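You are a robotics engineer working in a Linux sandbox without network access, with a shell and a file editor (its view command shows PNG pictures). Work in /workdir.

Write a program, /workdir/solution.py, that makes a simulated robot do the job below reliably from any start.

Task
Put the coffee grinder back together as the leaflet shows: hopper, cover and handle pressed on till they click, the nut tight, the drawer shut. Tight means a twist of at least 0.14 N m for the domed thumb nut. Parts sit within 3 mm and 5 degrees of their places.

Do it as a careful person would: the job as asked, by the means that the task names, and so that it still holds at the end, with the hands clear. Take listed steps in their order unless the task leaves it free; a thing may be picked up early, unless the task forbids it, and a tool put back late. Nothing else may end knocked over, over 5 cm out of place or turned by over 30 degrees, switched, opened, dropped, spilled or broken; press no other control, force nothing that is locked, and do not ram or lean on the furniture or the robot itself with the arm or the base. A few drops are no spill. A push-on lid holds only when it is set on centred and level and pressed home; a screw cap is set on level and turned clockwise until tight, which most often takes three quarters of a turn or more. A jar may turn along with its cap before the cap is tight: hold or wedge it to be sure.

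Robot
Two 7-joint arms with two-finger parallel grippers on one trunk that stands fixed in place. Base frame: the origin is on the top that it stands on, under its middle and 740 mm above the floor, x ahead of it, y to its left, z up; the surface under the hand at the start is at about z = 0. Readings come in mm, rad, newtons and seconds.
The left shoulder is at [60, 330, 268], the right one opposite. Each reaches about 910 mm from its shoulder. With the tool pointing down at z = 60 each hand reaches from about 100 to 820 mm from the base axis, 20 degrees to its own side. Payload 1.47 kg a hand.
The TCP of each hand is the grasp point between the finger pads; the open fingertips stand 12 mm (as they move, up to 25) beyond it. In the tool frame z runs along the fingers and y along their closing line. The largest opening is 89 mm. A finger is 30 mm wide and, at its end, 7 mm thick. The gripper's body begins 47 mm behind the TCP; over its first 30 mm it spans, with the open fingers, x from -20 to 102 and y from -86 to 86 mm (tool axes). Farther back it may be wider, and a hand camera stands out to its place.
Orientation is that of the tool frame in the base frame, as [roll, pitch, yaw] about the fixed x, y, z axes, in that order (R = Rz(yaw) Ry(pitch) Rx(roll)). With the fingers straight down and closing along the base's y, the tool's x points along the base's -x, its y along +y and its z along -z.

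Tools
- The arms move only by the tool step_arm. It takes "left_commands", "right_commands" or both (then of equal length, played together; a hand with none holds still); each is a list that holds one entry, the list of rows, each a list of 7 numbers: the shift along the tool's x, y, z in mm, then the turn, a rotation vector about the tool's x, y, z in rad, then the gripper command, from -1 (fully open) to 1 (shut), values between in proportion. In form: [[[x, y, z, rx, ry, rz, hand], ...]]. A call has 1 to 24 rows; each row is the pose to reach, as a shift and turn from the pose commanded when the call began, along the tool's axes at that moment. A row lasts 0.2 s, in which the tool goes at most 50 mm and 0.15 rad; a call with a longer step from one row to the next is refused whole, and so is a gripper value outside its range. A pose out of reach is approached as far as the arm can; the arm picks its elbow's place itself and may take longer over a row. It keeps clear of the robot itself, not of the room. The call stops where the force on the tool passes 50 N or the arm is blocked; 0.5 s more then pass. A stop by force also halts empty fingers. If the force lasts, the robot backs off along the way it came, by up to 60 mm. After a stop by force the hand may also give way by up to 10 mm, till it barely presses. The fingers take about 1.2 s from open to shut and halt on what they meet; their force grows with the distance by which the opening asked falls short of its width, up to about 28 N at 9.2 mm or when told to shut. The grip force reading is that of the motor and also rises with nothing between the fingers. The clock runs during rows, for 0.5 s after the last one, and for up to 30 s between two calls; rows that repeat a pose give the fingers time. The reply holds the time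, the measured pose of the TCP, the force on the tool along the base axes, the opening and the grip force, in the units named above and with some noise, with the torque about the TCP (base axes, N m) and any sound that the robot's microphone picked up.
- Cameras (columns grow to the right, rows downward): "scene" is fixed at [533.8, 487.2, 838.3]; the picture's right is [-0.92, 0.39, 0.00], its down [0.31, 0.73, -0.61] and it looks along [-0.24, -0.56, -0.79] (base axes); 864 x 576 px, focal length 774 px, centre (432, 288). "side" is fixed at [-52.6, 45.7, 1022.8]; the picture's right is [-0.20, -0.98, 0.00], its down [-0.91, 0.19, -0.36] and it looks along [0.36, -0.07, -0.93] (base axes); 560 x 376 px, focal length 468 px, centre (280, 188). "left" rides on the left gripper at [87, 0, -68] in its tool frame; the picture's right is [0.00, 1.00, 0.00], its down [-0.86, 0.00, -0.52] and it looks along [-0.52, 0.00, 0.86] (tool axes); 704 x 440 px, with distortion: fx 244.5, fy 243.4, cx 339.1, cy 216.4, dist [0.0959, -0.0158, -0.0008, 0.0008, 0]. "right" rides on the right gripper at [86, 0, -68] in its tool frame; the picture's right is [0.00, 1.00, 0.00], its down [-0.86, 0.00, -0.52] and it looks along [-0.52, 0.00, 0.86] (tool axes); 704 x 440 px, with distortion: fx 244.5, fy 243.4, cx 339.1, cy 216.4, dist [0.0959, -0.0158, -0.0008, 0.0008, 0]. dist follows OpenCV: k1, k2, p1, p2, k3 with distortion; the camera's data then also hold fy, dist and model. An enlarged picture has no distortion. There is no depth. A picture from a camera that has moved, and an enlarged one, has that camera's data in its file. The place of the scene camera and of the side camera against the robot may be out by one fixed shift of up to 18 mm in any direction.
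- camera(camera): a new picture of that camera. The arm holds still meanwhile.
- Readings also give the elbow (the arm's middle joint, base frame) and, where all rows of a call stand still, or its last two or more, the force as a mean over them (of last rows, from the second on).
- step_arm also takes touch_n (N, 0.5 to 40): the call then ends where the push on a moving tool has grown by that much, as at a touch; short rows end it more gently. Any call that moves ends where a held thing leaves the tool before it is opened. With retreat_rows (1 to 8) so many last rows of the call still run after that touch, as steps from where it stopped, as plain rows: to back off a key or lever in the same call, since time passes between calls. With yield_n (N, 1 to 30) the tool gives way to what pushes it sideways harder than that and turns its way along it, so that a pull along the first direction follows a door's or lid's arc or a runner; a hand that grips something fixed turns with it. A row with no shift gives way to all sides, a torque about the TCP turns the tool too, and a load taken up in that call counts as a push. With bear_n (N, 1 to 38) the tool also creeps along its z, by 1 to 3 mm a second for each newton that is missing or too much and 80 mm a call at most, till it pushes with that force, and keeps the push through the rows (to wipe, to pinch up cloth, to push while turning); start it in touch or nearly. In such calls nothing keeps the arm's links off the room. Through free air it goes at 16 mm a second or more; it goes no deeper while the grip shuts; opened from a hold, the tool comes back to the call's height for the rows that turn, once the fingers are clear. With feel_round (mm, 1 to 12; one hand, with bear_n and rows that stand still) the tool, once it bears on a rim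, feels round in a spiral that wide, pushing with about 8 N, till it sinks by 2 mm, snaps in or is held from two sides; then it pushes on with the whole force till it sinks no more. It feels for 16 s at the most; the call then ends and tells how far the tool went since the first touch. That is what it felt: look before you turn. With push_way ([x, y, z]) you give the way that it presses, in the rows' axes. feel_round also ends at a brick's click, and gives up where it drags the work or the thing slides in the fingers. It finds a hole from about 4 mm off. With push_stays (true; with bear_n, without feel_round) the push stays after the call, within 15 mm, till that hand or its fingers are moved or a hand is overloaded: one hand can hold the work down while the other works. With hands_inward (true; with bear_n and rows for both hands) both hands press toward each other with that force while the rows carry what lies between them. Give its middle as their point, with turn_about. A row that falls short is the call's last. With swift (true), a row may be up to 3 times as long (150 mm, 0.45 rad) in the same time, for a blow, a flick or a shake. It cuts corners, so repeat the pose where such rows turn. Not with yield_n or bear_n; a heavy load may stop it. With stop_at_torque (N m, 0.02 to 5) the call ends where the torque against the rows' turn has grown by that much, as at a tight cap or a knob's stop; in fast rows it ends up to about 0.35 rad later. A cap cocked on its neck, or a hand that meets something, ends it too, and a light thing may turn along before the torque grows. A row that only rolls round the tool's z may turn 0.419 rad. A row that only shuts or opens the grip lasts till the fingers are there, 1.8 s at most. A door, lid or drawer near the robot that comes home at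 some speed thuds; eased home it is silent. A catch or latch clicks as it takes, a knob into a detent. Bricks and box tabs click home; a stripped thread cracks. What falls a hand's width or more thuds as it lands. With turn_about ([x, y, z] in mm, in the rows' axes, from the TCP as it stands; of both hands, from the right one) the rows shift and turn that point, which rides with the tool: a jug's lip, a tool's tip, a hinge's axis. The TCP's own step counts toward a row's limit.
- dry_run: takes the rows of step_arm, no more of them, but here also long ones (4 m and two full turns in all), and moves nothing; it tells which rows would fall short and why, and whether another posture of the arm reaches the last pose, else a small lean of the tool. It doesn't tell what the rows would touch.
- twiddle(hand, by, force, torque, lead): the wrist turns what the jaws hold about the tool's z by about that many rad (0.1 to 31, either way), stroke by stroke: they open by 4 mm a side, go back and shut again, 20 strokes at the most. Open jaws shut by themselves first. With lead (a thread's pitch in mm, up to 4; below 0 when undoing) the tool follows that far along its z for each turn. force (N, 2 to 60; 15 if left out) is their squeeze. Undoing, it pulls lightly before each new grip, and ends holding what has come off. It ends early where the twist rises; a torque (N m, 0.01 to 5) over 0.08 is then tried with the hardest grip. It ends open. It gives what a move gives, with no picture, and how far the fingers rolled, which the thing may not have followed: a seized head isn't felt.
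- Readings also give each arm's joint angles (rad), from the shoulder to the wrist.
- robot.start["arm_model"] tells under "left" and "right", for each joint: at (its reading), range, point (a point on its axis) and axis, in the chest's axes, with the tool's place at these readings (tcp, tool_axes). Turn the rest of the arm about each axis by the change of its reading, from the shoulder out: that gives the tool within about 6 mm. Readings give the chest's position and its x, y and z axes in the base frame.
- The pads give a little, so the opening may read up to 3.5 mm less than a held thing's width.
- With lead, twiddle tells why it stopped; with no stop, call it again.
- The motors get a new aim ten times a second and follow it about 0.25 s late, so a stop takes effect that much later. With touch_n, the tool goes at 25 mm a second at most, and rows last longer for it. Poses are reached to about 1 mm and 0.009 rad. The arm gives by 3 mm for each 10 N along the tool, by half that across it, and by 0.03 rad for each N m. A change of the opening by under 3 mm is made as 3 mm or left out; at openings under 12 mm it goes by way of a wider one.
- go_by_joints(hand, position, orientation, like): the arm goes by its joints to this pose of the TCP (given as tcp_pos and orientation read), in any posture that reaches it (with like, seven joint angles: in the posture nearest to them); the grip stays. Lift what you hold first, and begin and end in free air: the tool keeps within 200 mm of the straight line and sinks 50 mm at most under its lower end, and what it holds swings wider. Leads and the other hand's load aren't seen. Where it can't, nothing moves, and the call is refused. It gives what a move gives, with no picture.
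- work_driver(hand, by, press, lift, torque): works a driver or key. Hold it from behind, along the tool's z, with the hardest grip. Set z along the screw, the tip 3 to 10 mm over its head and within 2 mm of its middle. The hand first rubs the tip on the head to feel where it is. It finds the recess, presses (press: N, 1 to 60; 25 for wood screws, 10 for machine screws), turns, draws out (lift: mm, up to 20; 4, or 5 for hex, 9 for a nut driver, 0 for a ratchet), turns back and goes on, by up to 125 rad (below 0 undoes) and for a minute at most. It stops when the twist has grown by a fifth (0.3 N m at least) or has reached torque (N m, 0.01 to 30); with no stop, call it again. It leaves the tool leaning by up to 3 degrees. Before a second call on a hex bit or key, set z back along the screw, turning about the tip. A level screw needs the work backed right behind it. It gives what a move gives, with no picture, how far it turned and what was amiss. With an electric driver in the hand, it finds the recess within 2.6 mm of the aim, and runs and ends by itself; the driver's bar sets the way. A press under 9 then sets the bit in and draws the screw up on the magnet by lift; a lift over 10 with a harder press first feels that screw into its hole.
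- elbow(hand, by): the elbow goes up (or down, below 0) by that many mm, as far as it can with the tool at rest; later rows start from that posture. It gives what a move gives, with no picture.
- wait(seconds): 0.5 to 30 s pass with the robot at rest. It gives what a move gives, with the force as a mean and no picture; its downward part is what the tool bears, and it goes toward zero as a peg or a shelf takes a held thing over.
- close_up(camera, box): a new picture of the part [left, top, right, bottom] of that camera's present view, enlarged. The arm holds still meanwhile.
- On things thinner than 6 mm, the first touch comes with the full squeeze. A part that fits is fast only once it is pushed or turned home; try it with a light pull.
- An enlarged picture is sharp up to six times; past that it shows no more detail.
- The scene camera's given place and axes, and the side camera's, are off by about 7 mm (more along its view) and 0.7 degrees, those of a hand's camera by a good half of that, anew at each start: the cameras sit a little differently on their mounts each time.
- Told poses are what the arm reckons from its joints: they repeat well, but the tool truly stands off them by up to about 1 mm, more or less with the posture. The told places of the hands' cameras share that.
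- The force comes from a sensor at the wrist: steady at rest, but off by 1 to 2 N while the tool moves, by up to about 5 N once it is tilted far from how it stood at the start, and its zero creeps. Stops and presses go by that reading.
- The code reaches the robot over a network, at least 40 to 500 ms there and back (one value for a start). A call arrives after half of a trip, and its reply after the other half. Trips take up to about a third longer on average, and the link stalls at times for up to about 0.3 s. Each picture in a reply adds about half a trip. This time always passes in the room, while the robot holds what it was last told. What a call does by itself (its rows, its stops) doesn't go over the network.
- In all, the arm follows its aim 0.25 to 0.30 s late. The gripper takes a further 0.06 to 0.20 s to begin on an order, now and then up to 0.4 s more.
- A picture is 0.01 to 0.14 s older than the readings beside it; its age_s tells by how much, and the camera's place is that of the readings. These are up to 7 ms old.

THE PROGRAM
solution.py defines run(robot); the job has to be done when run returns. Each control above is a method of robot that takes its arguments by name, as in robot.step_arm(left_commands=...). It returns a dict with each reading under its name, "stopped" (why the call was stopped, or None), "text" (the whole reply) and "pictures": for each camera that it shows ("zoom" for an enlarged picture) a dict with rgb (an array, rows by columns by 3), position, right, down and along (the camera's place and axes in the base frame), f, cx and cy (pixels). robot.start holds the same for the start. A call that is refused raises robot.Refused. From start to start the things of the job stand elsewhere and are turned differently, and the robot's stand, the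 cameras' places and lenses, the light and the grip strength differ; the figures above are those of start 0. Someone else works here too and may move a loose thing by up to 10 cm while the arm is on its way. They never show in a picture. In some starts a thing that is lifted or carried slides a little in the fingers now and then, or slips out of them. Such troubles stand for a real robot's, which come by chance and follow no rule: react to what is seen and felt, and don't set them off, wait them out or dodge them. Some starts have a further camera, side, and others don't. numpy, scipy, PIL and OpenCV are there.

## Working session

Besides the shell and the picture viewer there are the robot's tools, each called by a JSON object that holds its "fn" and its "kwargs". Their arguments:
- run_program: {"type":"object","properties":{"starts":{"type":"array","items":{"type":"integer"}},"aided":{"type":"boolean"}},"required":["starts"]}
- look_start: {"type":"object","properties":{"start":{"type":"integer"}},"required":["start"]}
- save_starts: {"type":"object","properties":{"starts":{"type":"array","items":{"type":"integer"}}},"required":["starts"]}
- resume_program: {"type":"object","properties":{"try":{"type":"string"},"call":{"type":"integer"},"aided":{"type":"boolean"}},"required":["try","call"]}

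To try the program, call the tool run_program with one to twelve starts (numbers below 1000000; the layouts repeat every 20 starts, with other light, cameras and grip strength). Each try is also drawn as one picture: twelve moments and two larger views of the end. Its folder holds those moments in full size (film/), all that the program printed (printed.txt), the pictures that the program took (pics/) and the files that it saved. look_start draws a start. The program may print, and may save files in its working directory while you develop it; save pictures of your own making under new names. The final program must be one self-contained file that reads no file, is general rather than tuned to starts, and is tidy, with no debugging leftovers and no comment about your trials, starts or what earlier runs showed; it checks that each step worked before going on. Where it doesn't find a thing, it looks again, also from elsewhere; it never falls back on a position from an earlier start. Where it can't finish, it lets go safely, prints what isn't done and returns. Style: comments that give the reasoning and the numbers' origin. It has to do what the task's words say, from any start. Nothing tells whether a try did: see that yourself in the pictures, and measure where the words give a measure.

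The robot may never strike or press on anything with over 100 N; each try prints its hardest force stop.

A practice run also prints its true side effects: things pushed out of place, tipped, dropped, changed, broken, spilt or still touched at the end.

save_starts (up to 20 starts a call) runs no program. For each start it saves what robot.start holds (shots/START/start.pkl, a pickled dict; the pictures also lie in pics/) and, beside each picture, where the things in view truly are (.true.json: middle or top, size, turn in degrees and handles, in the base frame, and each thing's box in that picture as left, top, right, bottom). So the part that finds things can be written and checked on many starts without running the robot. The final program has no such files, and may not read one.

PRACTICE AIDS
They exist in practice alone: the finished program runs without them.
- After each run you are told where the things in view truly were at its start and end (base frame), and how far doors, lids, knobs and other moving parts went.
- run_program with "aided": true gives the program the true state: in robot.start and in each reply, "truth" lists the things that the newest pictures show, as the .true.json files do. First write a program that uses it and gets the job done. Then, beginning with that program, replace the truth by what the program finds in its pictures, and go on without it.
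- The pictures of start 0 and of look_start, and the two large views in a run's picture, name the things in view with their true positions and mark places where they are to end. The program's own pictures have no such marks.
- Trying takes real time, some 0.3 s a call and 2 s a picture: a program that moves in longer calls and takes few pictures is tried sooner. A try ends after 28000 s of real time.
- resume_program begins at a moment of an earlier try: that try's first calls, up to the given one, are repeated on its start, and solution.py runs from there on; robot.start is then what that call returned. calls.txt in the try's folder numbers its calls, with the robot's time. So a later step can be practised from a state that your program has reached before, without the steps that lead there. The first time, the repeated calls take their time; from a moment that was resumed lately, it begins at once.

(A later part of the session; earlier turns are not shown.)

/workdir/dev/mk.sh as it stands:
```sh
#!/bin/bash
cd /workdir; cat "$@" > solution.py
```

```bash
cd /workdir; cat dev/p1_geometry.py dev/p2_parts.py
```

```text
import itertools
import math

import cv2
import numpy as np
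from scipy.spatial import cKDTree
from scipy.spatial.transform import Rotation

# ============================================================================
# Poses: 4 x 4 matrices, in mm and rad
# ============================================================================

X, Y, Z = np.eye(3)


def shift(*v):
    T = np.eye(4)
    T[:3, 3] = v[0] if len(v) == 1 else v
    return T


def turn(vector):
    T = np.eye(4)
    T[:3, :3] = cv2.Rodrigues(np.asarray(vector, float))[0]
    return T


def inv(T):
    out = np.eye(4)
    out[:3, :3] = T[:3, :3].T
    out[:3, 3] = -T[:3, :3].T @ T[:3, 3]
    return out


def apply(T, points):
    return np.asarray(points) @ T[:3, :3].T + T[:3, 3]


def rotvec(T):
    return Rotation.from_matrix(T[:3, :3]).as_rotvec()


def norm(v):
    return np.linalg.norm(v, axis=-1)


def about(point, vector):
    """A turn about an axis through a point."""
    return shift(point) @ turn(vector) @ shift(-np.asarray(point, float))


def swing(a, b):
    """The rotation vector of the shortest turn from direction a to b."""
    axis = np.cross(a, b)
    if norm(axis) < 1e-9:
        return np.zeros(3) if a @ b > 0 else math.pi * np.cross(a, X if abs(a[0]) < 0.9 else Y)
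    return axis / norm(axis) * math.atan2(norm(axis), a @ b)


def between(A, B, share):
    T = A @ turn(share * rotvec(inv(A) @ B))
    T[:3, 3] = A[:3, 3] + share * (B[:3, 3] - A[:3, 3])
    return T


def tilt_of(T):
    return math.acos(np.clip(T[2, 2], -1, 1))


def yaw_of(T):
    return math.atan2(T[1, 0], T[0, 0])


def wrap(angle):
    return (angle + math.pi) % (2 * math.pi) - math.pi


def circle(n):
    a = (np.arange(n) + 0.5) * 2 * math.pi / n
    return np.column_stack([np.cos(a), np.sin(a), np.zeros(n)])


def spaced(a, b, step):
    n = max(1, round(float(norm(np.subtract(b, a))) / step))
    return np.add(a, np.outer((np.arange(n) + 0.5) / n, np.subtract(b, a)))


# ============================================================================
# Shapes: unions of boxes and turned solids
# ============================================================================

class Box:
    def __init__(self, x, y, z):
        self.lo, self.hi = np.sort(np.array([x, y, z], float), axis=1).T

    def distance(self, P):
        """Signed distance, below zero inside."""
        d = np.maximum(self.lo - P, P - self.hi)
        return norm(np.maximum(d, 0)) + np.minimum(d.max(-1), 0)

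    def hides(self, P, eye):
        ray = eye - P
        ray = np.where(np.abs(ray) < 1e-9, 1e-9, ray)
        a, b = (self.lo + 0.1 - P) / ray, (self.hi - 0.1 - P) / ray
        return np.maximum(np.minimum(a, b).max(1), 0) < np.minimum(np.maximum(a, b).min(1), 1)

    def corners(self):
        return np.array(list(itertools.product(*zip(self.lo, self.hi))))

    def surface(self, step):
        axes = [np.linspace(a, b, 2 + int((b - a) / step)) for a, b in zip(self.lo, self.hi)]
        P = np.stack(np.meshgrid(*axes), -1).reshape(-1, 3)
        return P[self.distance(P) > -1e-6]

    def lines(self):
        return [(a, b) for a, b in itertools.combinations(self.corners(), 2) if np.sum(a != b) == 1]


class Lathe:
    """A closed (radius, height) outline, counter-clockwise, turned about the z axis of frame."""

    def __init__(self, outline, frame=np.eye(4)):
        self.a = np.array(outline, float)
        self.b = np.roll(self.a, -1, 0)
        along = self.b - self.a
        self.normal = np.column_stack([along[:, 1], -along[:, 0]]) / norm(along)[:, None]
        self.frame, self.back = frame, inv(frame)

    def distance(self, P):
        P = apply(self.back, P)
        q = np.stack([norm(P[:, :2]), P[:, 2]], -1)[:, None] - self.a
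        e = self.b - self.a
        d = norm(q - e * np.clip((q * e).sum(-1) / (e * e).sum(-1), 0, 1)[..., None])
        level = (q[..., 1] >= 0) != (q[..., 1] >= e[:, 1])
        crossed = level & ((e[:, 0] * q[..., 1] - e[:, 1] * q[..., 0]) * e[:, 1] > 0)
        return d[:, self.a[:, 0] + self.b[:, 0] > 0].min(1) * np.where(crossed.sum(1) % 2, -1, 1)

    def hides(self, P, eye):
        """Whether the ray to the eye crosses one of the cones or flat rings of the surface."""
        P = apply(self.back, P)
        D = apply(self.back, eye) - P
        D /= norm(D)[:, None]
        hidden = np.zeros(len(P), bool)
        with np.errstate(all="ignore"):
            for (r0, z0), (r1, z1) in zip(self.a, self.b):
                if z0 == z1:
                    t = (z0 - P[:, 2]) / D[:, 2]
                    r = norm(P[:, :2] + t[:, None] * D[:, :2])
                    hidden |= (t > 0.3) & ((r - r0) * (r - r1) < 0)
                elif r0 + r1 > 0:
                    k = (r1 - r0) / (z1 - z0)
                    r, dr = r0 + k * (P[:, 2] - z0), k * D[:, 2]
                    a = (D[:, :2] ** 2).sum(1) - dr ** 2
                    b = (P[:, :2] * D[:, :2]).sum(1) - r * dr
                    root = np.sqrt(b * b - a * ((P[:, :2] ** 2).sum(1) - r ** 2))
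                    for t in ((-b - root) / a, (-b + root) / a):
                        z = P[:, 2] + t * D[:, 2]
                        hidden |= (t > 0.3) & ((z - z0) * (z - z1) < 0)
        return hidden

    def rings(self, rows, step):
        """Points round the axis for each (radius, height), their outward directions and rows."""
        out = [circle(max(8, round(2 * math.pi * r / step))) for r, _ in rows]
        row = np.repeat(np.arange(len(rows)), [len(c) for c in out])
        out = np.vstack(out)
        return out * rows[row, :1] + rows[row, 1:] * Z, out, row

    def surface(self, step):
        rows = [self.a] + [spaced(a, b, step) for a, b in zip(self.a, self.b) if a[0] + b[0] > 0]
        return apply(self.frame, self.rings(np.vstack(rows), step)[0])

    def edges(self, eye, step):
        """Creases (bends of over 35 degrees) and the outline as seen from the eye."""
        eye = apply(self.back, eye)
        P, out, row = self.rings(self.a, step)
        faces = [((out * n[:, :1] + n[:, 1:] * Z) * (eye - P)).sum(1) > 0
                 for n in (self.normal[row], self.normal[row - 1])]
        crease = (self.normal[row] * self.normal[row - 1]).sum(1) < 0.82
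        keep = (self.a[row, 0] > 0) & ((faces[0] != faces[1]) | (crease & faces[0]))
        points, tangents = [P[keep]], [np.cross(Z, out[keep])]
        for a, b, n in zip(self.a, self.b, self.normal):
            if n[0] > 0.05 and norm(eye[:2]) > 0:
                c = (n[0] * a[0] - n[1] * (eye[2] - a[1])) / (n[0] * norm(eye[:2]))
                for side in (-1, 1) if abs(c) < 1 else ():
                    angle = math.atan2(eye[1], eye[0]) + side * math.acos(c)
                    way = np.array([math.cos(angle), math.sin(angle), 0])
                    p, q = way * a[0] + a[1] * Z, way * b[0] + b[1] * Z
                    points.append(spaced(p, q, step))
                    tangents.append(np.tile((q - p) / norm(q - p), (len(points[-1]), 1)))
        return apply(self.frame, np.vstack(points)), np.vstack(tangents) @ self.frame[:3, :3].T


class Shape:
    """Solids, and further visible lines (marks: polylines). Edges are sampled every step mm."""

    def __init__(self, solids, step=2.0, marks=()):
        self.solids, self.step = solids, step
        self.lathes = [s for s in solids if isinstance(s, Lathe)]
        points, tangents = [np.zeros((0, 3))], [np.zeros((0, 3))]
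        for a, b in [line for s in solids if isinstance(s, Box) for line in s.lines()]:
            P, t = spaced(a, b, step), (b - a) / norm(b - a)
            # A box's edge shows where one or three of the four quarters round it are solid.
            u, v = np.roll(t, 1), np.roll(t, 2)
            solid = sum((self.distance(P + 0.2 * (i * u + j * v)) < 0).astype(int)
                        for i in (-1, 1) for j in (-1, 1))
            points.append(P[solid % 2 == 1])
            tangents.append(np.tile(t, (len(points[-1]), 1)))
        for mark in marks:
            for a, b in zip(np.array(mark[:-1], float), np.array(mark[1:], float)):
                points.append(spaced(a, b, step))
                tangents.append(np.tile((b - a) / norm(b - a), (len(points[-1]), 1)))
        self.points, self.tangents = np.vstack(points), np.vstack(tangents)
        self.cloud = np.vstack([s.surface(max(step, 2.5)) for s in solids])
        self.middle = (self.cloud.min(0) + self.cloud.max(0)) / 2
        self.radius = norm(self.cloud - self.middle).max()

    def distance(self, P):
        return np.min([s.distance(P) for s in self.solids], 0)

    def hides(self, P, eye):
        return np.any([s.hides(P, eye) for s in self.solids], 0)

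    def edges(self, eye):
        """Points and directions of the edges that an eye at this place sees."""
        found = [(self.points, self.tangents)] + [s.edges(eye, self.step) for s in self.lathes]
        P, T = (np.vstack(part) for part in zip(*found))
        sight = (eye - P) / norm(eye - P)[:, None]
        keep = ~self.hides(P, eye) & (np.abs((sight * T).sum(1)) < 0.94)
        return P[keep], T[keep]


def ring_mark(radius, z, n=40):
    points = circle(n) * radius + z * Z
    return np.vstack([points, points[:1]])


def square_mark(half, z):
    return [(half * i, half * j, z) for i, j in ((1, 1), (-1, 1), (-1, -1), (1, -1), (1, 1))]


# ----------------------------------------------------------------------------
# The grinder's parts, measured in enlarged pictures. Each has its origin in
# the middle of its underside, z up as it is built in.
# ----------------------------------------------------------------------------

# The drawer's opening faces -x.
HOUSING = Shape([Box((-62, 62), (-62, 62), (0, 10)), Box((-60, 60), (-60, 60), (85, 95)),
                 Box((-52, 52), (35, 52), (10, 85)), Box((-52, 52), (-52, -35), (10, 85)),
                 Box((-52, 52), (-35, 35), (44, 85)), Box((44, 52), (-35, 35), (10, 44))],
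                step=4, marks=[ring_mark(21, 95)])
# It slides in along +x; the origin lies under the back of its front panel.
DRAWER = Shape([Box((0, 92), (-34, 34), (0, 3)), Box((88, 92), (-34, 34), (0, 32)),
                Box((0, 92), (30, 34), (0, 32)), Box((0, 92), (-34, -30), (0, 32)),
                Box((-6, 0), (-40, 40), (0, 38)),
                Lathe([(0, 0), (5, 0), (8, 12), (8, 15), (5, 19), (0, 19)],
                      shift(-6, 0, 19) @ turn(-math.pi / 2 * Y))], step=3)
RING = Shape([Lathe([(14.7, 0), (20.5, 0), (20.5, 22), (26, 22), (26, 32), (18.5, 32), (14.7, 28)])])
SPINDLE = Shape([Lathe([(0, 0), (4, 0), (4, 12), (14, 12), (14, 22), (5.5, 50), (4, 50), (4, 128), (0, 128)]),
                 Box((-2.8, 2.8), (-2.8, 2.8), (128, 141)),
                 Lathe([(0, 141), (2.5, 141), (2.5, 150.5), (1.5, 152), (0, 152)])], step=1.5)
HOPPER = Shape([Lathe([(26.3, 0), (30.5, 0), (30.5, 10), (41, 20), (45, 31), (46, 32), (46, 43), (43, 43),
                       (43, 35), (26.3, 10)])], step=3)
COVER = Shape([Lathe([(4.5, 0), (42.7, 0), (42.7, 4), (46, 4), (42, 12), (30, 20), (13, 24), (12, 37.5),
                      (4.5, 37.5)])], step=2.5)
COLLAR = Shape([Lathe([(4.4, 0), (14.7, 0), (14.7, 8.5), (4.4, 8.5)])], step=1.2)
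WASHER = Shape([Lathe([(4.5, 0), (11, 0), (11, 4), (5.3, 4), (4.5, 3.2)])], step=1.2)
# The origin lies under the square hole; the arm runs along +x.
CRANK = Shape([Box((-10, 10), (-10, 10), (0, 12)), Box((10, 84), (-6, 6), (3, 9)),
               Lathe([(0, 9), (3, 9), (3, 22), (2, 24), (0, 24)], shift(78, 0, 0))],
              step=1.5, marks=[square_mark(3.3, 12), square_mark(3.3, 0)])
NUT = Shape([Lathe([(2.6, 0), (10.8, 0), (10.8, 12), (7.5, 19), (0, 19), (0, 12), (2.6, 12)])], step=1.2)
HANDLE = Shape([Lathe([(3, 0), (9, 0), (14, 19), (14.5, 25), (11, 32), (0, 34.3), (0, 16), (3, 16)])],
               step=1.5)

# ----------------------------------------------------------------------------
# The gripper in its tool frame, from the data sheet and from side views
# ----------------------------------------------------------------------------

WIDEST = 89.0
PALM = [Box((-26, 26), (-52, 52), (-90, -47)), Box((-40, 38), (-53, 53), (-185, -90)),
        Box((-64, -38), (-19, 19), (-119, -78)),                # the box on its back
        Box((68, 104), (-14, 14), (-88, -48)), Box((30, 80), (-8, 8), (-124, -82))]  # camera, strut


def tip_z(gap):
    """How far the fingertips stand beyond the TCP: they ride on links of 55 mm."""
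    return math.sqrt(55 ** 2 - (gap / 2 - 8.6) ** 2) - 30


def fingers(gap):
    """Boxes round the two pads, then round their backs and links."""
    y, z = gap / 2, tip_z(gap)
    one = [(15, y, y + 6.5, z - 38, z), (9, y + 6, y + 13, z - 40, z - 7),
           (15, min(y + 2, 18), y + 17, -47, z - 35), (8, y + 10, y + 30, -70, z - 42),
           (8, y + 30, y + 52 - 10 * gap / WIDEST, -80, z - 55)]
    return [Box((-x, x), (s * y0, s * y1), (z0, z1)) for x, y0, y1, z0, z1 in one for s in (1, -1)]
```

```bash
cd /workdir; cat dev/p3_vision.py
```

```text
# ============================================================================
# Pictures, and fitting a shape's edges to them
# ============================================================================

def frame_of(picture):
    u, _, v = np.linalg.svd(np.column_stack([picture[k] for k in ("right", "down", "along")]))
    T = shift(picture["position"])
    T[:3, :3] = u @ v
    return T


class Mount:
    """Where the hand camera sits in the tool frame: as told, and as it truly does."""

    def __init__(self, told):
        self.told, self.true = told, told


class View:
    """An enlarged picture of the hand camera (these have no distortion)."""

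    def __init__(self, picture, mount, gap):
        self.rgb, self.mount = picture["rgb"], mount
        self.focal = np.array([picture["f"], picture.get("fy", picture["f"])])
        self.centre = np.array([picture["cx"], picture["cy"]]) - 0.5
        self.size = np.array(self.rgb.shape[1::-1])
        self.tool = frame_of(picture) @ inv(mount.told)
        self.fingers = [Box(*zip(b.lo - 2, b.hi + 2)) for b in fingers(gap) + PALM[:1]]
        self.slopes = {}

    @property
    def camera(self):
        return self.tool @ self.mount.true

    def project(self, P, camera=None):
        P = apply(inv(self.camera if camera is None else camera), P)
        return P[..., :2] / np.maximum(P[..., 2:], 1) * self.focal + self.centre

    def shows(self, P, others=()):
        """Which points are in the picture and not behind the fingers or other (shape, pose)s."""
        u = self.project(P)
        seen = np.all((u > 2) & (u < self.size - 3), 1)
        eye = self.camera[:3, 3]
        for solid, T in [(box, self.tool) for box in self.fingers] + list(others):
            seen[seen] = ~solid.hides(apply(inv(T), P[seen]), apply(inv(T), eye))
        return seen

    def pixels_per_mm(self, point):
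        C = self.camera
        return self.focal[0] / max((point - C[:3, 3]) @ C[:3, 2], 20)

    def slope(self, level):
        """Colour gradients, halved in size level times. Logarithms make them independent of the
        light; colour counts double against brightness, so that shadows count for less."""
        if level not in self.slopes:
            image = np.log(self.rgb.astype(np.float32) + 20)
            grey = image.mean(2, keepdims=True)
            image = grey + 2 * (image - grey)
            for _ in range(level):
                image = cv2.pyrDown(image)
            image = cv2.GaussianBlur(image, (0, 0), 0.8 if level else 1.1)
            self.slopes[level] = [cv2.Sobel(image, -1, *d, scale=1 / 8) for d in ((1, 0), (0, 1))]
        return self.slopes[level]

    def edge_strength(self, u, normal, offsets, level):
        """How clearly (0 to 1) an edge runs across each normal, at each offset along it."""
        at = ((u[:, None] + normal[:, None] * offsets[:, None]) / 2 ** level).astype(np.float32)
        gx, gy = (cv2.remap(g, at, None, cv2.INTER_LINEAR) for g in self.slope(level))
        nx, ny = normal[:, 0, None, None], normal[:, 1, None, None]
        across = norm(gx * nx + gy * ny)
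        clean = np.maximum(across - 1.5 * norm(gy * nx - gx * ny), 0)
        return clean / (across + 0.025), across


class Contour:
    """A shape's visible edge points in some views, with the edges that the pictures show
    within reach (mm) on either side of them."""

    SAMPLES = 41

    def __init__(self, shape, T, views, reach, others):
        self.reach = reach
        self.offsets = np.linspace(-reach, reach, self.SAMPLES)
        self.pivot = apply(T, shape.middle)
        tables = []
        for view in views:
            C = view.camera
            P, tangent = shape.edges(apply(inv(T), C[:3, 3]))
            P, tangent = apply(T, P), tangent @ T[:3, :3].T
            seen = view.shows(P, others)
            P, tangent = P[seen], tangent[seen]
            if len(P) < 5:
                continue
            u = view.project(P)
            along = view.project(P + 0.1 * tangent) - u
            normal = along[:, ::-1] * [1, -1] / norm(along)[:, None]
            scale = view.pixels_per_mm(self.pivot)
            # How far (mm) each point moves along its normal as it moves along the base's axes,
            # as the part turns about its middle, and as the camera shifts and turns on its mount.
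            way = np.column_stack([((view.project(P + 0.1 * a) - u) * normal).sum(1)
                                   for a in (X, Y, Z)]) / (0.1 * scale)
            moves = np.hstack([way, np.cross(P - self.pivot, way),
                               -way @ C[:3, :3], -np.cross(P - C[:3, 3], way) @ C[:3, :3]])
            level = int(np.clip(math.log2(scale * max(reach / 16, 0.22)) + 0.5, 0, 3))
            tables.append((moves, *view.edge_strength(u, normal, self.offsets * scale, level)))
        self.count = sum(len(t[0]) for t in tables)
        if self.count:
            self.moves, self.strength, self.slope = (np.vstack(t) for t in zip(*tables))

    def peaks(self):
        """The offset and clearness of each sample that is the crest of an edge."""
        a, b, c = self.slope[:, :-2], self.slope[:, 1:-1], self.slope[:, 2:]
        crest = (b > a) & (b >= c)
        between_samples = np.where(crest, (a - c) / np.minimum(2 * (a - 2 * b + c), -1e-9), 0)
        step = self.offsets[1] - self.offsets[0]
        return self.offsets[1:-1] + between_samples * step, self.strength[:, 1:-1] * crest

    def sweep(self, freedom, rng):
        """The best of many random moves, drawn ever closer round the best so far. The columns of
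        freedom are the likely moves, one standard deviation each."""
        pick = slice(None, None, self.count // 350 + 1)
        step = self.offsets[1] - self.offsets[0]
        moves = (self.moves[pick] @ freedom / step).astype(np.float32)
        table = self.strength[pick] - self.strength[pick].mean(1, keepdims=True)
        table[:, [0, -1]] = 0
        rows = np.arange(len(table)) * self.SAMPLES
        best = np.zeros((1, freedom.shape[1]))
        for spread, blur in ((1.0, 2.0), (0.45, 1.3), (0.2, 0.8), (0.08, 0.5)):
            smooth = cv2.GaussianBlur(table, (13, 1), blur).ravel()
            tries = best[rng.integers(len(best), size=2500)]
            tries = np.vstack([best, tries + spread * rng.standard_normal(tries.shape)])
            at = np.clip(tries.astype(np.float32) @ moves.T + self.SAMPLES / 2, 0, self.SAMPLES - 1)
            merit = smooth[at.astype(int) + rows].mean(1) - 0.002 * (tries ** 2).sum(1)
            best = tries[np.argsort(-merit)[:25]]
        return freedom @ best[0]

    def settle(self, freedom, widths):
        """Least squares on the nearest crests; those further off than a width count for little."""
        offsets, clear = self.peaks()
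        A, x = self.moves @ freedom, np.zeros(freedom.shape[1])
        for width in widths:
            weight = clear * np.exp(-0.5 * ((offsets - (A @ x)[:, None]) / width) ** 2)
            total = weight.sum(1)
            aim = (weight * offsets).sum(1) / (total + 1e-9)
            w = total / (total + 0.15)
            x = np.linalg.solve(A.T @ (A * w[:, None]) + 0.3 * np.eye(len(x)), A.T @ (w * aim))
        return freedom @ x

    def support(self, width):
        """The mean clearness of the edges on the contour, less what chance would give."""
        offsets, clear = self.peaks()
        def near(centre):
            return (clear * np.exp(-0.5 * ((offsets - centre) / width) ** 2)).max(1).mean()
        return near(0) - np.mean([near(s * self.reach) for s in (-0.75, -0.55, 0.55, 0.75)])


def freedom_of(shifts=(), turns=(), mount=(0, 0)):
    """Columns of likely moves: shifts and turns of the part (base frame), and of the camera."""
    columns = [np.r_[v, np.zeros(9)] for v in shifts] + [np.r_[0, 0, 0, v, np.zeros(6)] for v in turns]
    columns += [np.eye(12)[6 + i] * mount[i // 3] for i in range(6) if mount[i // 3]]
    return np.array(columns).T


def fit(shape, T, views, freedom, reach, others=(), finest=1.5):
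    """Moves the pose T (and the camera's mount, if it is free) till the shape's edges lie on
    those of the pictures. Gives the pose and its support, which is about 0 for a chance fit."""
    rng = np.random.default_rng(0)
    first = reach
    while True:
        contour = Contour(shape, T, views, reach, others)
        if contour.count < 20:
            return T, 0.0
        if reach > 1.01 * finest:
            move = contour.sweep(freedom * reach / first, rng)
        else:
            move = contour.settle(freedom, reach * np.array([0.4, 0.3, 0.2, 0.15, 0.15]))
        T = shift(move[:3]) @ about(contour.pivot, move[3:6]) @ T
        views[0].mount.true = views[0].mount.true @ shift(move[6:9]) @ turn(move[9:])
        if reach <= 1.01 * finest:
            contour = Contour(shape, T, views, finest, others)
            return T, contour.support(finest / 5) if contour.count >= 20 else 0.0
        reach = max(reach / 2.2, finest)
```

```bash
cd /workdir; cat dev/p4_motion.py; cat dev/dtail.py dev/e4.py dev/dv.py
```

```text
# ============================================================================
# The arm, the room that it moves in, and its motions
# ============================================================================

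DOWN = np.diag([-1.0, 1.0, -1.0, 1.0])  # fingers straight down, closing along y
BOARD_TOP = 10.0


class Trouble(Exception):
    """A step did not go as planned."""


class Chain:
    """One arm's kinematics, from the arm model in the start's readings."""

    def __init__(self, start, side):
        model = start["arm_model"][side]
        chest = shift(start["chest position"])
        chest[:3, :3] = np.array(start["chest axes"]).T
        self.at, self.range = np.array(model["at"]), np.array(model["range"])
        self.points = apply(chest, model["point"])
        self.axes = np.array(model["axis"]) @ chest[:3, :3].T
        self.axes /= norm(self.axes)[:, None]
        tool = shift(model["tcp"])
        tool[:3, :3] = Rotation.from_matrix(np.array(model["tool_axes"]).T).as_matrix()
        self.tool = chest @ tool

    def forward(self, q):
        """The tool's pose, and a point on and the direction of each joint's axis."""
        R, p = np.eye(3), np.zeros(3)
        points, axes = np.empty((7, 3)), np.empty((7, 3))
        for i, angle in enumerate(q - self.at):
            points[i], axes[i] = R @ self.points[i] + p, R @ self.axes[i]
            R = R @ cv2.Rodrigues(self.axes[i] * angle)[0]
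            p = points[i] - R @ self.points[i]
        T = shift(p)
        T[:3, :3] = R
        return T @ self.tool, points, axes

    def solve(self, T, seed=None):
        """Joint angles with the elbow up, as the arm itself holds it, or None. Poses near a
        stretched arm, a straight wrist or the end of the last joint's range count as out of reach."""
        reach = T[:3, 3] - 247 * T[:3, 2] - self.points[1]
        if norm(reach) > 730:
            return None
        if seed is None:
            azimuth = math.atan2(reach[1], reach[0])
            seed = np.array([-azimuth, 0.3, 0.15, 1.6, 0, 1.3, 0])
            seed[6] = -yaw_of(inv(self.forward(seed)[0]) @ T)
        q = np.array(seed, float)
        for _ in range(30):
            now, points, axes = self.forward(q)
            error = np.r_[T[:3, 3] - now[:3, 3], 200 * rotvec(T @ inv(now)), 100 * (0.15 - q[2])]
            if norm(error) < 0.5:
                q[6] = wrap(q[6])
                ok = 0.6 < q[3] < 3.08 and 0.2 < q[5] < 2.75 and abs(q[6]) < 2.85 and abs(q[4]) < 1.4
                return q if ok else None
            J = np.vstack([np.cross(axes, now[:3, 3] - points).T, 200 * axes.T, 100 * np.eye(7)[2]])
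            step = np.linalg.solve(J.T @ J + 30 * np.eye(7), J.T @ error)
            q += step * min(1, 0.5 / np.abs(step).max())
        return None

    def links(self, q):
        """Centres of balls of LINK_RADIUS that hold the forearm and the wrist."""
        T, points, _ = self.forward(q)
        bend = points[6] - 97 * T[:3, 2]
        return np.vstack([spaced(points[3], points[4], 45), points[4], bend, (bend + points[6]) / 2])


LINK_RADIUS = 68
PALM_CLOUD = np.vstack([b.surface(14) for b in PALM])


class Room:
    """What is known to be where. The furniture is given from the housing, which is wedged on
    its work board; all sizes are measured in the pictures and rounded outward."""

    BOARD = Box((-205, 95), (-235, 235), (-10, 0))
    FURNITURE = [Box((-270, 400), (-420, -360), (-10, 900)),   # the bench's side wall
                 Box((285, 400), (-420, 650), (-10, 900)),     # its back wall
                 Box((-45, 200), (330, 560), (-10, 115))]      # laundry on its left end
    LEAFLET_FOOT, LEAFLET_SLOPE = 108.0, 0.70                  # x of its foot, and dx/dz
    # The robot's own camera post and feet, in the base frame.
    TRUNK = [Box((-150, 100), (-45, 45), (0, 130)), Box((-150, 55), (-35, 35), (0, 900)),
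             Box((-10, 130), (260, 400), (0, 330)), Box((-10, 130), (-400, -260), (0, 330))]

    def __init__(self):
        self.bench = None             # the housing's place, without its slight turn
        self.things = {}              # name: (shape, pose)
        self.other_arm = np.zeros((0, 3))

    def ground(self, P):
        """The height of the board or of the bench's top under each point."""
        q = apply(inv(self.bench), P)[..., :2]
        on = np.all((q > self.BOARD.lo[:2]) & (q < self.BOARD.hi[:2]), -1)
        return self.bench[2, 3] - np.where(on, 0, BOARD_TOP)

    def to_furniture(self, P):
        distances = [box.distance(P) for box in self.TRUNK]
        if self.bench is not None:
            q = apply(inv(self.bench), P)
            distances += [box.distance(q) for box in self.FURNITURE]
            leaflet = self.LEAFLET_FOOT + self.LEAFLET_SLOPE * (q[:, 2] + BOARD_TOP) - q[:, 0]
            distances.append(np.maximum(leaflet / math.hypot(1, self.LEAFLET_SLOPE), q[:, 1] - 190))
        return np.min(distances)

    def to_ground(self, P):
        if self.bench is None:
            return P[:, 2].min() - 200
        q = apply(inv(self.bench), P)
        return min(self.BOARD.distance(q).min(), q[:, 2].min() + BOARD_TOP)

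    def others(self, *names):
        return [thing for name, thing in self.things.items() if name not in names]

    def obstacles(self, *skip):
        return Obstacles(self, self.others(*skip))


class Obstacles:
    """The room with some of its things, ready for many questions of distance."""

    def __init__(self, room, things):
        self.room = room
        self.cloud = np.vstack([[[0, 0, -1e4]]] + [apply(T, shape.cloud) for shape, T in things])
        self.tree = cKDTree(self.cloud)

    def to_hand(self, tool, gap, ground=True):
        """The distance from the gripper to things and furniture, and (up to 30) to the ground."""
        boxes = fingers(gap)
        own = apply(tool, np.vstack([PALM_CLOUD] + [b.corners() for b in boxes]))
        P = apply(inv(tool), self.cloud)
        P = P[np.all((P > (-94, -120, -215)) & (P < (134, 120, 55)), 1)]
        least = min(30, self.room.to_furniture(own))
        for box in boxes + PALM:
            near = P[np.all((P > box.lo - least) & (P < box.hi + least), 1)]
            if len(near):
                least = min(least, box.distance(near).min())
        return min(least, self.room.to_ground(own)) if ground else least

    def to_load(self, points):
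        return min(self.tree.query(points, distance_upper_bound=40)[0].min(), self.room.to_furniture(points))

    def to_links(self, centres):
        least = self.to_load_centres(centres) - LINK_RADIUS
        if len(self.room.other_arm):
            least = min(least, norm(centres[:, None] - self.room.other_arm).min() - 2 * LINK_RADIUS)
        return least

    def to_load_centres(self, centres):
        return min(self.tree.query(centres, distance_upper_bound=120)[0].min(), self.room.to_furniture(centres))


def tool_pose(reading, side):
    T = shift(reading[side + "_tcp_pos"])
    T[:3, :3] = Rotation.from_euler("xyz", reading[side + "_orientation"]).as_matrix()
    return T


class Hand:
    """One hand. Rows are reckoned from the measured pose, so that errors don't add up."""

    def __init__(self, robot, side, room):
        self.robot, self.side, self.room = robot, side, room
        self.chain = Chain(robot.start, side)
        self.read(robot.start)
        self.asked_gap = WIDEST
        self.load = None  # the shape that it holds, and its pose in the tool frame
        self.mount = Mount(inv(self.T) @ frame_of(robot.start["pictures"][side]))

    def read(self, reply):
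        self.reply = reply
        self.T = tool_pose(reply, self.side)
        self.q = np.array(reply[self.side + "_joint angles"])
        self.gap = reply[self.side + "_finger_gap"]
        self.force = np.array(reply[self.side + "_ft_force"])
        self.torque = np.array(reply[self.side + "_torque"])
        return reply

    def play(self, poses, **options):
        """Runs through the poses. Only a call with options may be stopped."""
        grip = float(np.clip(1 - 2 * self.asked_gap / WIDEST, -1, 1))
        base = self.T
        for i in range(0, len(poses), 24):
            steps = [inv(base) @ T for T in poses[i:i + 24]]
            rows = [[*map(float, T[:3, 3]), *map(float, rotvec(T)), grip] for T in steps]
            reply = self.read(self.robot.step_arm(**{self.side + "_commands": [rows]}, **options))
            base = base @ steps[-1]
            if reply["stopped"]:
                if not options:
                    raise Trouble(reply["stopped"])
                break
        return reply

    def line(self, T, step=30.0, rest=1, **options):
        n = math.ceil(max(norm(T[:3, 3] - self.T[:3, 3]) / step, norm(rotvec(inv(self.T) @ T)) / 0.12, 1))
        return self.play([between(self.T, T, (i + 1) / n) for i in range(n)] + [T] * rest, **options)

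    def settle(self, T, step=10.0):
        """The arm stops up to 1 mm off its aim; small further moves take that out."""
        for _ in range(4):
            self.line(T, step)
            if norm(self.T[:3, 3] - T[:3, 3]) < 0.25 and norm(rotvec(inv(self.T) @ T)) < 0.004:
                break

    def set_gap(self, gap):
        self.asked_gap = float(np.clip(gap, 0, WIDEST))
        self.play([self.T])
        return self.play([self.T] * 2)

    def clearance(self, obstacles, q):
        T = self.chain.forward(q)[0]
        least = min(obstacles.to_hand(T, self.gap), obstacles.to_links(self.chain.links(q)))
        if self.load:
            points = apply(T @ self.load[1], self.load[0].cloud[::3])
            least = min(least, obstacles.to_load(points), self.room.to_ground(points))
        return least

    def joint_line(self, a, b, step):
        n = math.ceil(max(np.abs(b - a) * [700, 700, 400, 500, 250, 250, 110]) / step + 1e-6)
        return [a + (b - a) * (i + 1) / n for i in range(n)]

    def route(self, goal, obstacles):
        """Joint angles along a way to the goal that keeps clear of everything: straight in joint
        space if that will do, else over higher places at its ends or nearer the shoulder."""
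        start = self.chain.solve(self.T, self.q)
        start = self.q if start is None else start

        def above(q):
            T = self.chain.forward(q)[0]
            inward = (self.chain.points[1] - T[:3, 3]) * [1, 1, 0]
            for up, back in ((0, 0), (50, 0), (110, 0), (60, 60), (180, 0), (130, 70), (250, 0),
                             (220, 110), (120, 170), (230, 230)):
                via = self.chain.solve(shift(up * Z + back * inward / norm(inward)) @ T, q)
                if via is not None and abs(via[6] - q[6]) < 2:
                    yield via if up else q

        known = {}

        def clear(a, b, margin):
            """Near the ends of the way it needs only as much room as the ends have."""
            key = a.tobytes() + b.tobytes() + bytes([margin])
            if key not in known:
                steps = self.joint_line(a, b, 14)
                known[key] = all(
                    self.clearance(obstacles, q) >= min(margin, *(
                        room - 1.5 + 40 * np.abs(q - end).max() for end, room in ends))
                    for q in steps[2::4] + steps[::4] + steps[1::2])
            return known[key]

        ends = [(q, self.clearance(obstacles, q)) for q in (start, goal)]
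        ways = [(start, a, b, goal) for a in above(start) for b in above(goal)]
        ways.sort(key=lambda way: sum(len(self.joint_line(a, b, 5)) for a, b in zip(way, way[1:])))
        for margin in (22, 10):
            for way in ways:
                legs = [(a, b) for a, b in zip(way, way[1:]) if a is not b]
                if all(clear(a, b, margin) for a, b in legs):
                    return [q for a, b in legs for q in self.joint_line(a, b, 22 if self.load else 28)]
        return None

    def travel(self, T, *skip):
        """Goes to a pose through free air."""
        goal = self.chain.solve(T)
        way = None if goal is None else self.route(goal, self.room.obstacles(*skip))
        if way is None:
            raise Trouble("no free way for the arm")
        poses = [self.T]
        for q in way:
            pose = self.chain.forward(q)[0]
            n = math.ceil(max(norm(pose[:3, 3] - poses[-1][:3, 3]) / 45,
                              norm(rotvec(inv(pose) @ poses[-1])) / 0.14, 1))
            poses += [between(poses[-1], pose, (i + 1) / n) for i in range(n)]
        self.play(poses[1:] + [poses[-1]])
        if norm(self.T[:3, 3] - T[:3, 3]) > 2:
            self.line(T)
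        if norm(self.T[:3, 3] - T[:3, 3]) > 6:
            raise Trouble("the arm fell short")

    def look(self, point, half):
        """An enlarged picture of what lies within half mm of a point."""
        lens = self.robot.start["pictures"][self.side]
        p = apply(inv(self.T @ self.mount.true), point)
        p[2] = max(p[2], 30)
        size = np.array(lens["rgb"].shape[1::-1])
        # Past six times an enlarged picture gains no detail.
        box = size / 2 * np.clip(half * lens["f"] * norm(p) / p[2] ** 2 / (size[1] / 2), 1 / 6, 1)
        centre = np.clip(p[:2] / p[2] * lens["f"] + (lens["cx"], lens["cy"]), box, size - box)
        reply = self.robot.close_up(camera=self.side, box=[int(v) for v in (*centre - box, *centre + box)])
        return View(reply["pictures"]["zoom"], self.mount, self.gap)

    def viewpoints(self, point, distance, obstacles):
        """Reachable tool poses, nearest first, whose camera has the point at this distance and
        above the fingers in its picture; each with the direction from the point to the camera."""
        found = []
        for yaw, lean, off in itertools.product(np.arange(12) * math.pi / 6, (-0.5, -0.25, 0, 0.25, 0.5),
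                                                (0.08, 0.4)):
            T = turn(yaw * Z) @ DOWN @ turn(lean * Y)
            camera = T @ self.mount.true
            back = camera[:3, :3] @ (math.sin(off) * Y - math.cos(off) * Z)
            T[:3, 3] = point + distance * back - camera[:3, 3]
            q = self.chain.solve(T)
            if q is not None:
                found.append((norm((q - self.q) * [2, 2, 0, 2, 1, 1, 0.5]), T, back, q))
        for _, T, back, q in sorted(found, key=lambda f: f[0]):
            if self.clearance(obstacles, q) > 14:
                yield T, back


# ---- dev only
import pickle, time
def desc(T): return f"{T[:3,3].round(2)} yaw {math.degrees(yaw_of(T)):.2f} tilt {math.degrees(tilt_of(T)):.2f}"
SHAPES={'grounds drawer':('drawer',DRAWER),'burr ring':('ring',RING),'burr spindle':('spindle',SPINDLE),'knurled collar':('collar',COLLAR),'fibre washer':('washer',WASHER),'grinder crank':('crank',CRANK),'bean hopper':('hopper',HOPPER),'hopper cover':('cover',COVER),'domed thumb nut':('nut',NUT),'crank handle':('handle',HANDLE),'grinder housing':('housing',HOUSING)}
def truth(reply):
    out={}
    for t in reply.get('truth',[]):
        if t['name'] in SHAPES:
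            n,s=SHAPES[t['name']]; yaw=t['yaw']+(90 if n in('drawer','housing') else 0)
            out[n]=(s,shift(t['centre'])@turn(Z*math.radians(yaw))@shift(-s.middle))
    return out
def packed(v): return dict(rgb=v.rgb,focal=v.focal,centre=v.centre,tool=v.tool,gap=2*(v.fingers[0].lo[1]+2),told=v.mount.told,true=v.mount.true)
def run(robot):
    room=Room(); L=Hand(robot,'left',room); Q=Hand(robot,'right',room)
    room.things=truth(robot.start); room.bench=shift(room.things['housing'][1][:3,3].round())
    if Q.T[1,3]>-480: Q.line(shift(280,-280,620)@DOWN,40)
    room.other_arm=np.vstack([Q.chain.links(Q.q),Q.T[:3,3]-40*Q.T[:3,2],Q.T[:3,3]-120*Q.T[:3,2]])
    out={}
    for name,dist,n in (('housing',230,6),('drawer',190,4),('crank',160,4),('nut',140,3),('washer',140,3),('collar',140,3),('spindle',200,3),('hopper',170,3),('cover',170,3),('handle',140,3),('ring',150,3)):
        shape,T=room.things[name]; P=apply(T,shape.middle); dirs=[]
        t=time.time()
        for V,back in L.viewpoints(P,dist,room.obstacles()):
            if any(back@d>0.8 for d in dirs): continue
            t1=time.time()
            try: L.travel(V)
            except Trouble as e: print('trouble',e); continue
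            v=L.look(P,shape.radius*0.9); out.setdefault(name,[]).append(packed(v)); dirs.append(back)
            print(name,L.q,L.chain.solve(V).round(2),(L.T[:3,3]-V[:3,3]).round(1),round(t1-t,1),round(time.time()-t1,1)); t=time.time()
            if len(dirs)==n: break
    pickle.dump(out,open('pics.pkl','wb'))
    print(open('/workdir/dev/mk.sh').read())
"""dev helpers"""
import pickle,sys,time,glob,json,os
for _f in ('p1_geometry','p2_parts','p3_vision','p4_motion'): exec(open(f'/workdir/dev/{_f}.py').read())
def draw(view,items,w=600,gamma=0.75):
    im=np.ascontiguousarray(view.rgb[:,:,::-1]); im=(255*(im/255.)**gamma).astype(np.uint8)
    k=w/im.shape[1]; im=cv2.resize(im,None,fx=k,fy=k,interpolation=cv2.INTER_AREA)
    for n,(shape,T) in enumerate(items):
        P,_=shape.edges(apply(inv(T),view.camera[:3,3])); P=apply(T,P); P=P[view.shows(P,items[:n]+items[n+1:])]
        for u in (view.project(P)+0.5)*k-0.5: cv2.circle(im,(int(u[0]*8),int(u[1]*8)),7,[(0,255,0),(255,0,255),(255,255,0)][n%3],-1,cv2.LINE_AA,3)
    return im
def tile(ims,cols,out='/workdir/v/a.png'):
    h=max(i.shape[0] for i in ims); w=max(i.shape[1] for i in ims)
    ims=[cv2.copyMakeBorder(i,0,h-i.shape[0],0,w-i.shape[1],0) for i in ims]
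    while len(ims)%cols: ims.append(np.zeros_like(ims[0]))
    cv2.imwrite(out,np.vstack([np.hstack(ims[i:i+cols]) for i in range(0,len(ims),cols)]))
def desc(T): return f"{T[:3,3].round(2)} yaw {math.degrees(yaw_of(T)):.2f} tilt {math.degrees(tilt_of(T)):.2f}"
def old(run):
    S=[d for d in pickle.load(open(f'/workdir/runs/{run}/pics.pkl','rb')) if d['hand']=='left' and 'dist' not in d]
    d=S[0]; tool=shift(d['tcp']); tool[:3,:3]=d['R']; m=Mount(inv(tool)@frame_of(d)); V={}
    for d in S: V.setdefault(d['tag'],[]).append(View(d,m,d['gap']))
    return V,m
def unpack(d,m):
    v=View.__new__(View); v.rgb=d['rgb']; v.mount=m; v.focal=d['focal']; v.centre=d['centre']; v.size=np.array(v.rgb.shape[1::-1]); v.tool=d['tool']; v.slopes={}
    v.fingers=[Box(*zip(b.lo-2,b.hi+2)) for b in fingers(min(d['gap'],89))+PALM[:1]]; return v
def load(run,f='pics.pkl'):
    D=pickle.load(open(f'/workdir/runs/{run}/{f}','rb')); d=next(iter(D.values()))[0]; m=Mount(d['told']); m.true=d['true']
    return {k:[unpack(d,m) for d in v] for k,v in D.items()},m
def dims(build,par,T,views,freedom,rounds=3,fixed=(),span=1.5,others=()):
    par=dict(par)
    for r in range(rounds):
        T,s=fit(build(**par),T,views,freedom,3 if r==0 else 1.5,others)
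        for k in par:
            if k in fixed: continue
            xs=par[k]+np.linspace(-span,span,7)/2**r; sc=[]
            for x in xs:
                c=Contour(build(**{**par,k:x}),T,views,1.5,others); sc.append(c.support(0.35))
            sc=np.array(sc); w=np.exp((sc-sc.max())/(np.ptp(sc)*0.15+1e-6)); par[k]=round(float(w@xs/w.sum()),2)
        print(desc(T),round(s,3),par,flush=True)
    return par,T
```

View /workdir/start0/pics/000_scene.png

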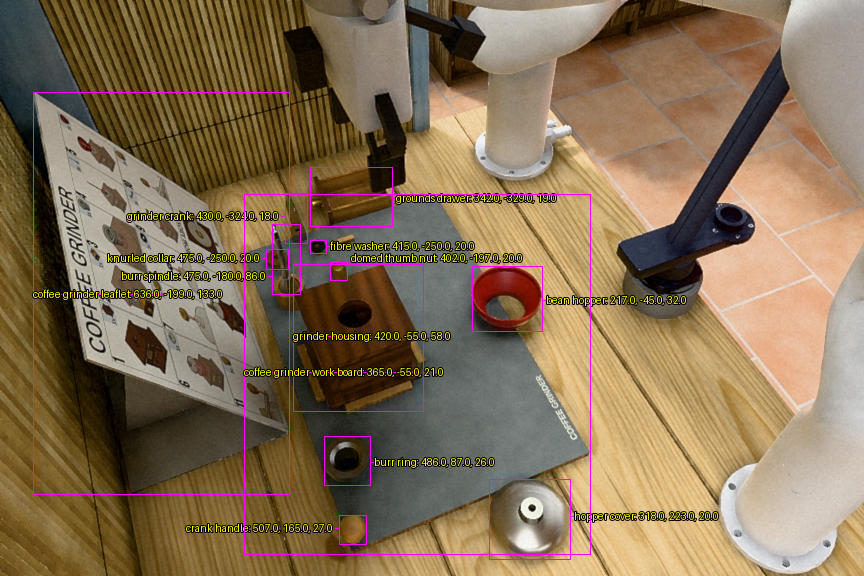

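```bash
cd /workdir; cat shots/6/pics/000_scene.true.json 2>/dev/null | head -c 5000; ls shots/6 shots/6/pics; ls v runs/007_start13 runs/002_start4 runs/002_start4/pics
```

```text
{"time_s": 0.0, "things": [{"name": "grounds drawer", "centre": [256.0, -319.0, 29.0], "size": [80.0, 117.0, 38.0], "yaw": 98.0, "tilt": 0, "foot_top_z": [10.0, 48.0], "box": [392, 111, 482, 176]}, {"name": "burr ring", "centre": [173.0, 72.0, 26.0], "size": [52.0, 52.0, 32.0], "yaw": 12.0, "tilt": 0, "foot_top_z": [10.0, 42.0], "box": [535, 354, 584, 404]}, {"name": "burr spindle", "centre": [425.0, -230.0, 86.0], "size": [28.0, 28.0, 152.0], "yaw": -90.0, "tilt": 0, "foot_top_z": [10.0, 162.0], "box": [299, 123, 325, 202]}, {"name": "knurled collar", "centre": [425.0, -300.0, 20.0], "size": [30.0, 30.0, 8.0], "yaw": -90.0, "tilt": 0, "foot_top_z": [16.0, 25.0], "box": [302, 157, 324, 177]}, {"name": "fibre washer", "centre": [365.0, -300.0, 20.0], "size": [22.0, 22.0, 4.0], "yaw": -90.0, "tilt": 0, "foot_top_z": [18.0, 22.0], "box": [349, 157, 365, 170]}, {"name": "grinder crank", "centre": [397.0, -364.0, 12.0], "size": [94.0, 20.0, 24.0], "yaw": -169.0, "tilt": 0, "foot_top_z": [0.0, 24.0], "box": [297, 124, 365, 154]}, {"name": "bean hopper", "centre": [425.0, 26.0, 32.0], "size": [92.0, 92.0, 43.0], "yaw": 165.0, "tilt": 0, "foot_top_z": [10.0, 53.0], "box": [282, 324, 367, 404]}, {"name": "hopper cover", "centre": [293.0, 65.0, 29.0], "size": [92.0, 92.0, 37.0], "yaw": -90.0, "tilt": 0, "foot_top_z": [10.0, 47.0], "box": [408, 356, 491, 431]}, {"name": "domed thumb nut", "centre": [370.0, -230.0, 20.0], "size": [22.0, 22.0, 19.0], "yaw": -90.0, "tilt": 0, "foot_top_z": [10.0, 29.0]}, {"name": "crank handle", "centre": [236.0, 163.0, 17.0], "size": [29.0, 29.0, 34.0], "yaw": 17.0, "tilt":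 0, "foot_top_z": [0.0, 34.0], "box": [504, 453, 533, 483]}, {"name": "grinder housing", "centre": [370.0, -105.0, 58.0], "size": [124.0, 124.0, 95.0], "yaw": -90.0, "tilt": 0, "foot_top_z": [10.0, 105.0], "box": [307, 189, 423, 325]}, {"name": "blue hand towel", "centre": [158.0, -537.0, 585.0], "corners": [[20.0, -530.0, 710.0], [18.0, -549.0, 706.0], [295.0, -545.0, 581.0], [293.0, -530.0, 694.0]], "top_z": 721.0, "own_corners": [[285.0, -536.0, 433.0], [48.0, -529.0, 444.0], [23.0, -540.0, 456.0], [293.0, -547.0, 461.0]], "lies_open": 0.06}, {"name": "coffee grinder leaflet", "centre": [586.0, -257.0, 133.0], "size": [420.0, 193.0, 265.0], "yaw": -91.0, "tilt": 0, "foot_top_z": [0.0, 265.0], "box": [51, 0, 268, 355]}, {"name": "coffee grinder work board", "centre": [315.0, -105.0, 21.0], "size": [470.0, 300.0, 41.0], "yaw": -90.0, "tilt": 0, "foot_top_z": [0.0, 41.0], "box": [284, 135, 575, 474]}]}shots/6:
pics
start.pkl

shots/6/pics:
000_left.json
000_left.png
000_left.true.json
000_right.json
000_right.png
000_right.true.json
000_scene.json
000_scene.png
000_scene.true.json
000_side.json
000_side.png
000_side.true.json
runs/002_start4:
calls.txt
film
film.png
pics
printed.txt
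solution.py

runs/002_start4/pics:
000_left.json
000_left.png
000_right.json
000_right.png
000_scene.json
000_scene.png
000_side.json
000_side.png
002_zoom.json
002_zoom.png
003_zoom.json
003_zoom.png
004_zoom.json
004_zoom.png
005_zoom.json
005_zoom.png
006_zoom.json
006_zoom.png
008_left.json
008_left.png

runs/007_start13:
calls.txt
film
film.png
pics
pics.pkl
printed.txt
solution.py

v:
a.png
scenes0.png
scenes1.png
scenes2.png
scenes3.png
scenes4.png
```

```bash
cd /workdir; python3 dev/mont.py v/a.png 2 704 runs/002_start4/pics/00[2-6]_zoom.png runs/002_start4/pics/008_left.png; cat dev/mont.py
```

```text
import sys,cv2,numpy as np
out=sys.argv[1]; cols=int(sys.argv[2]); w=int(sys.argv[3]); fs=sys.argv[4:]
rot=False
if fs[0]=='rot': rot=True; fs=fs[1:]
ims=[]
for f in fs:
    im=cv2.imread(f)
    if rot: im=im[::-1,::-1].copy()
    im=cv2.resize(im,(w,int(w*im.shape[0]/im.shape[1])),interpolation=cv2.INTER_AREA)
    cv2.putText(im,'/'.join(f.split('/')[-3::2]).replace('.png',''),(3,12),0,0.4,(0,255,0),1); ims.append(im)
h=max(i.shape[0] for i in ims)
ims=[np.vstack([i,np.zeros((h-i.shape[0],w,3),np.uint8)]) for i in ims]
while len(ims)%cols: ims.append(np.zeros_like(ims[0]))
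cv2.imwrite(out,np.vstack([np.hstack(ims[i:i+cols]) for i in range(0,len(ims),cols)]))
```

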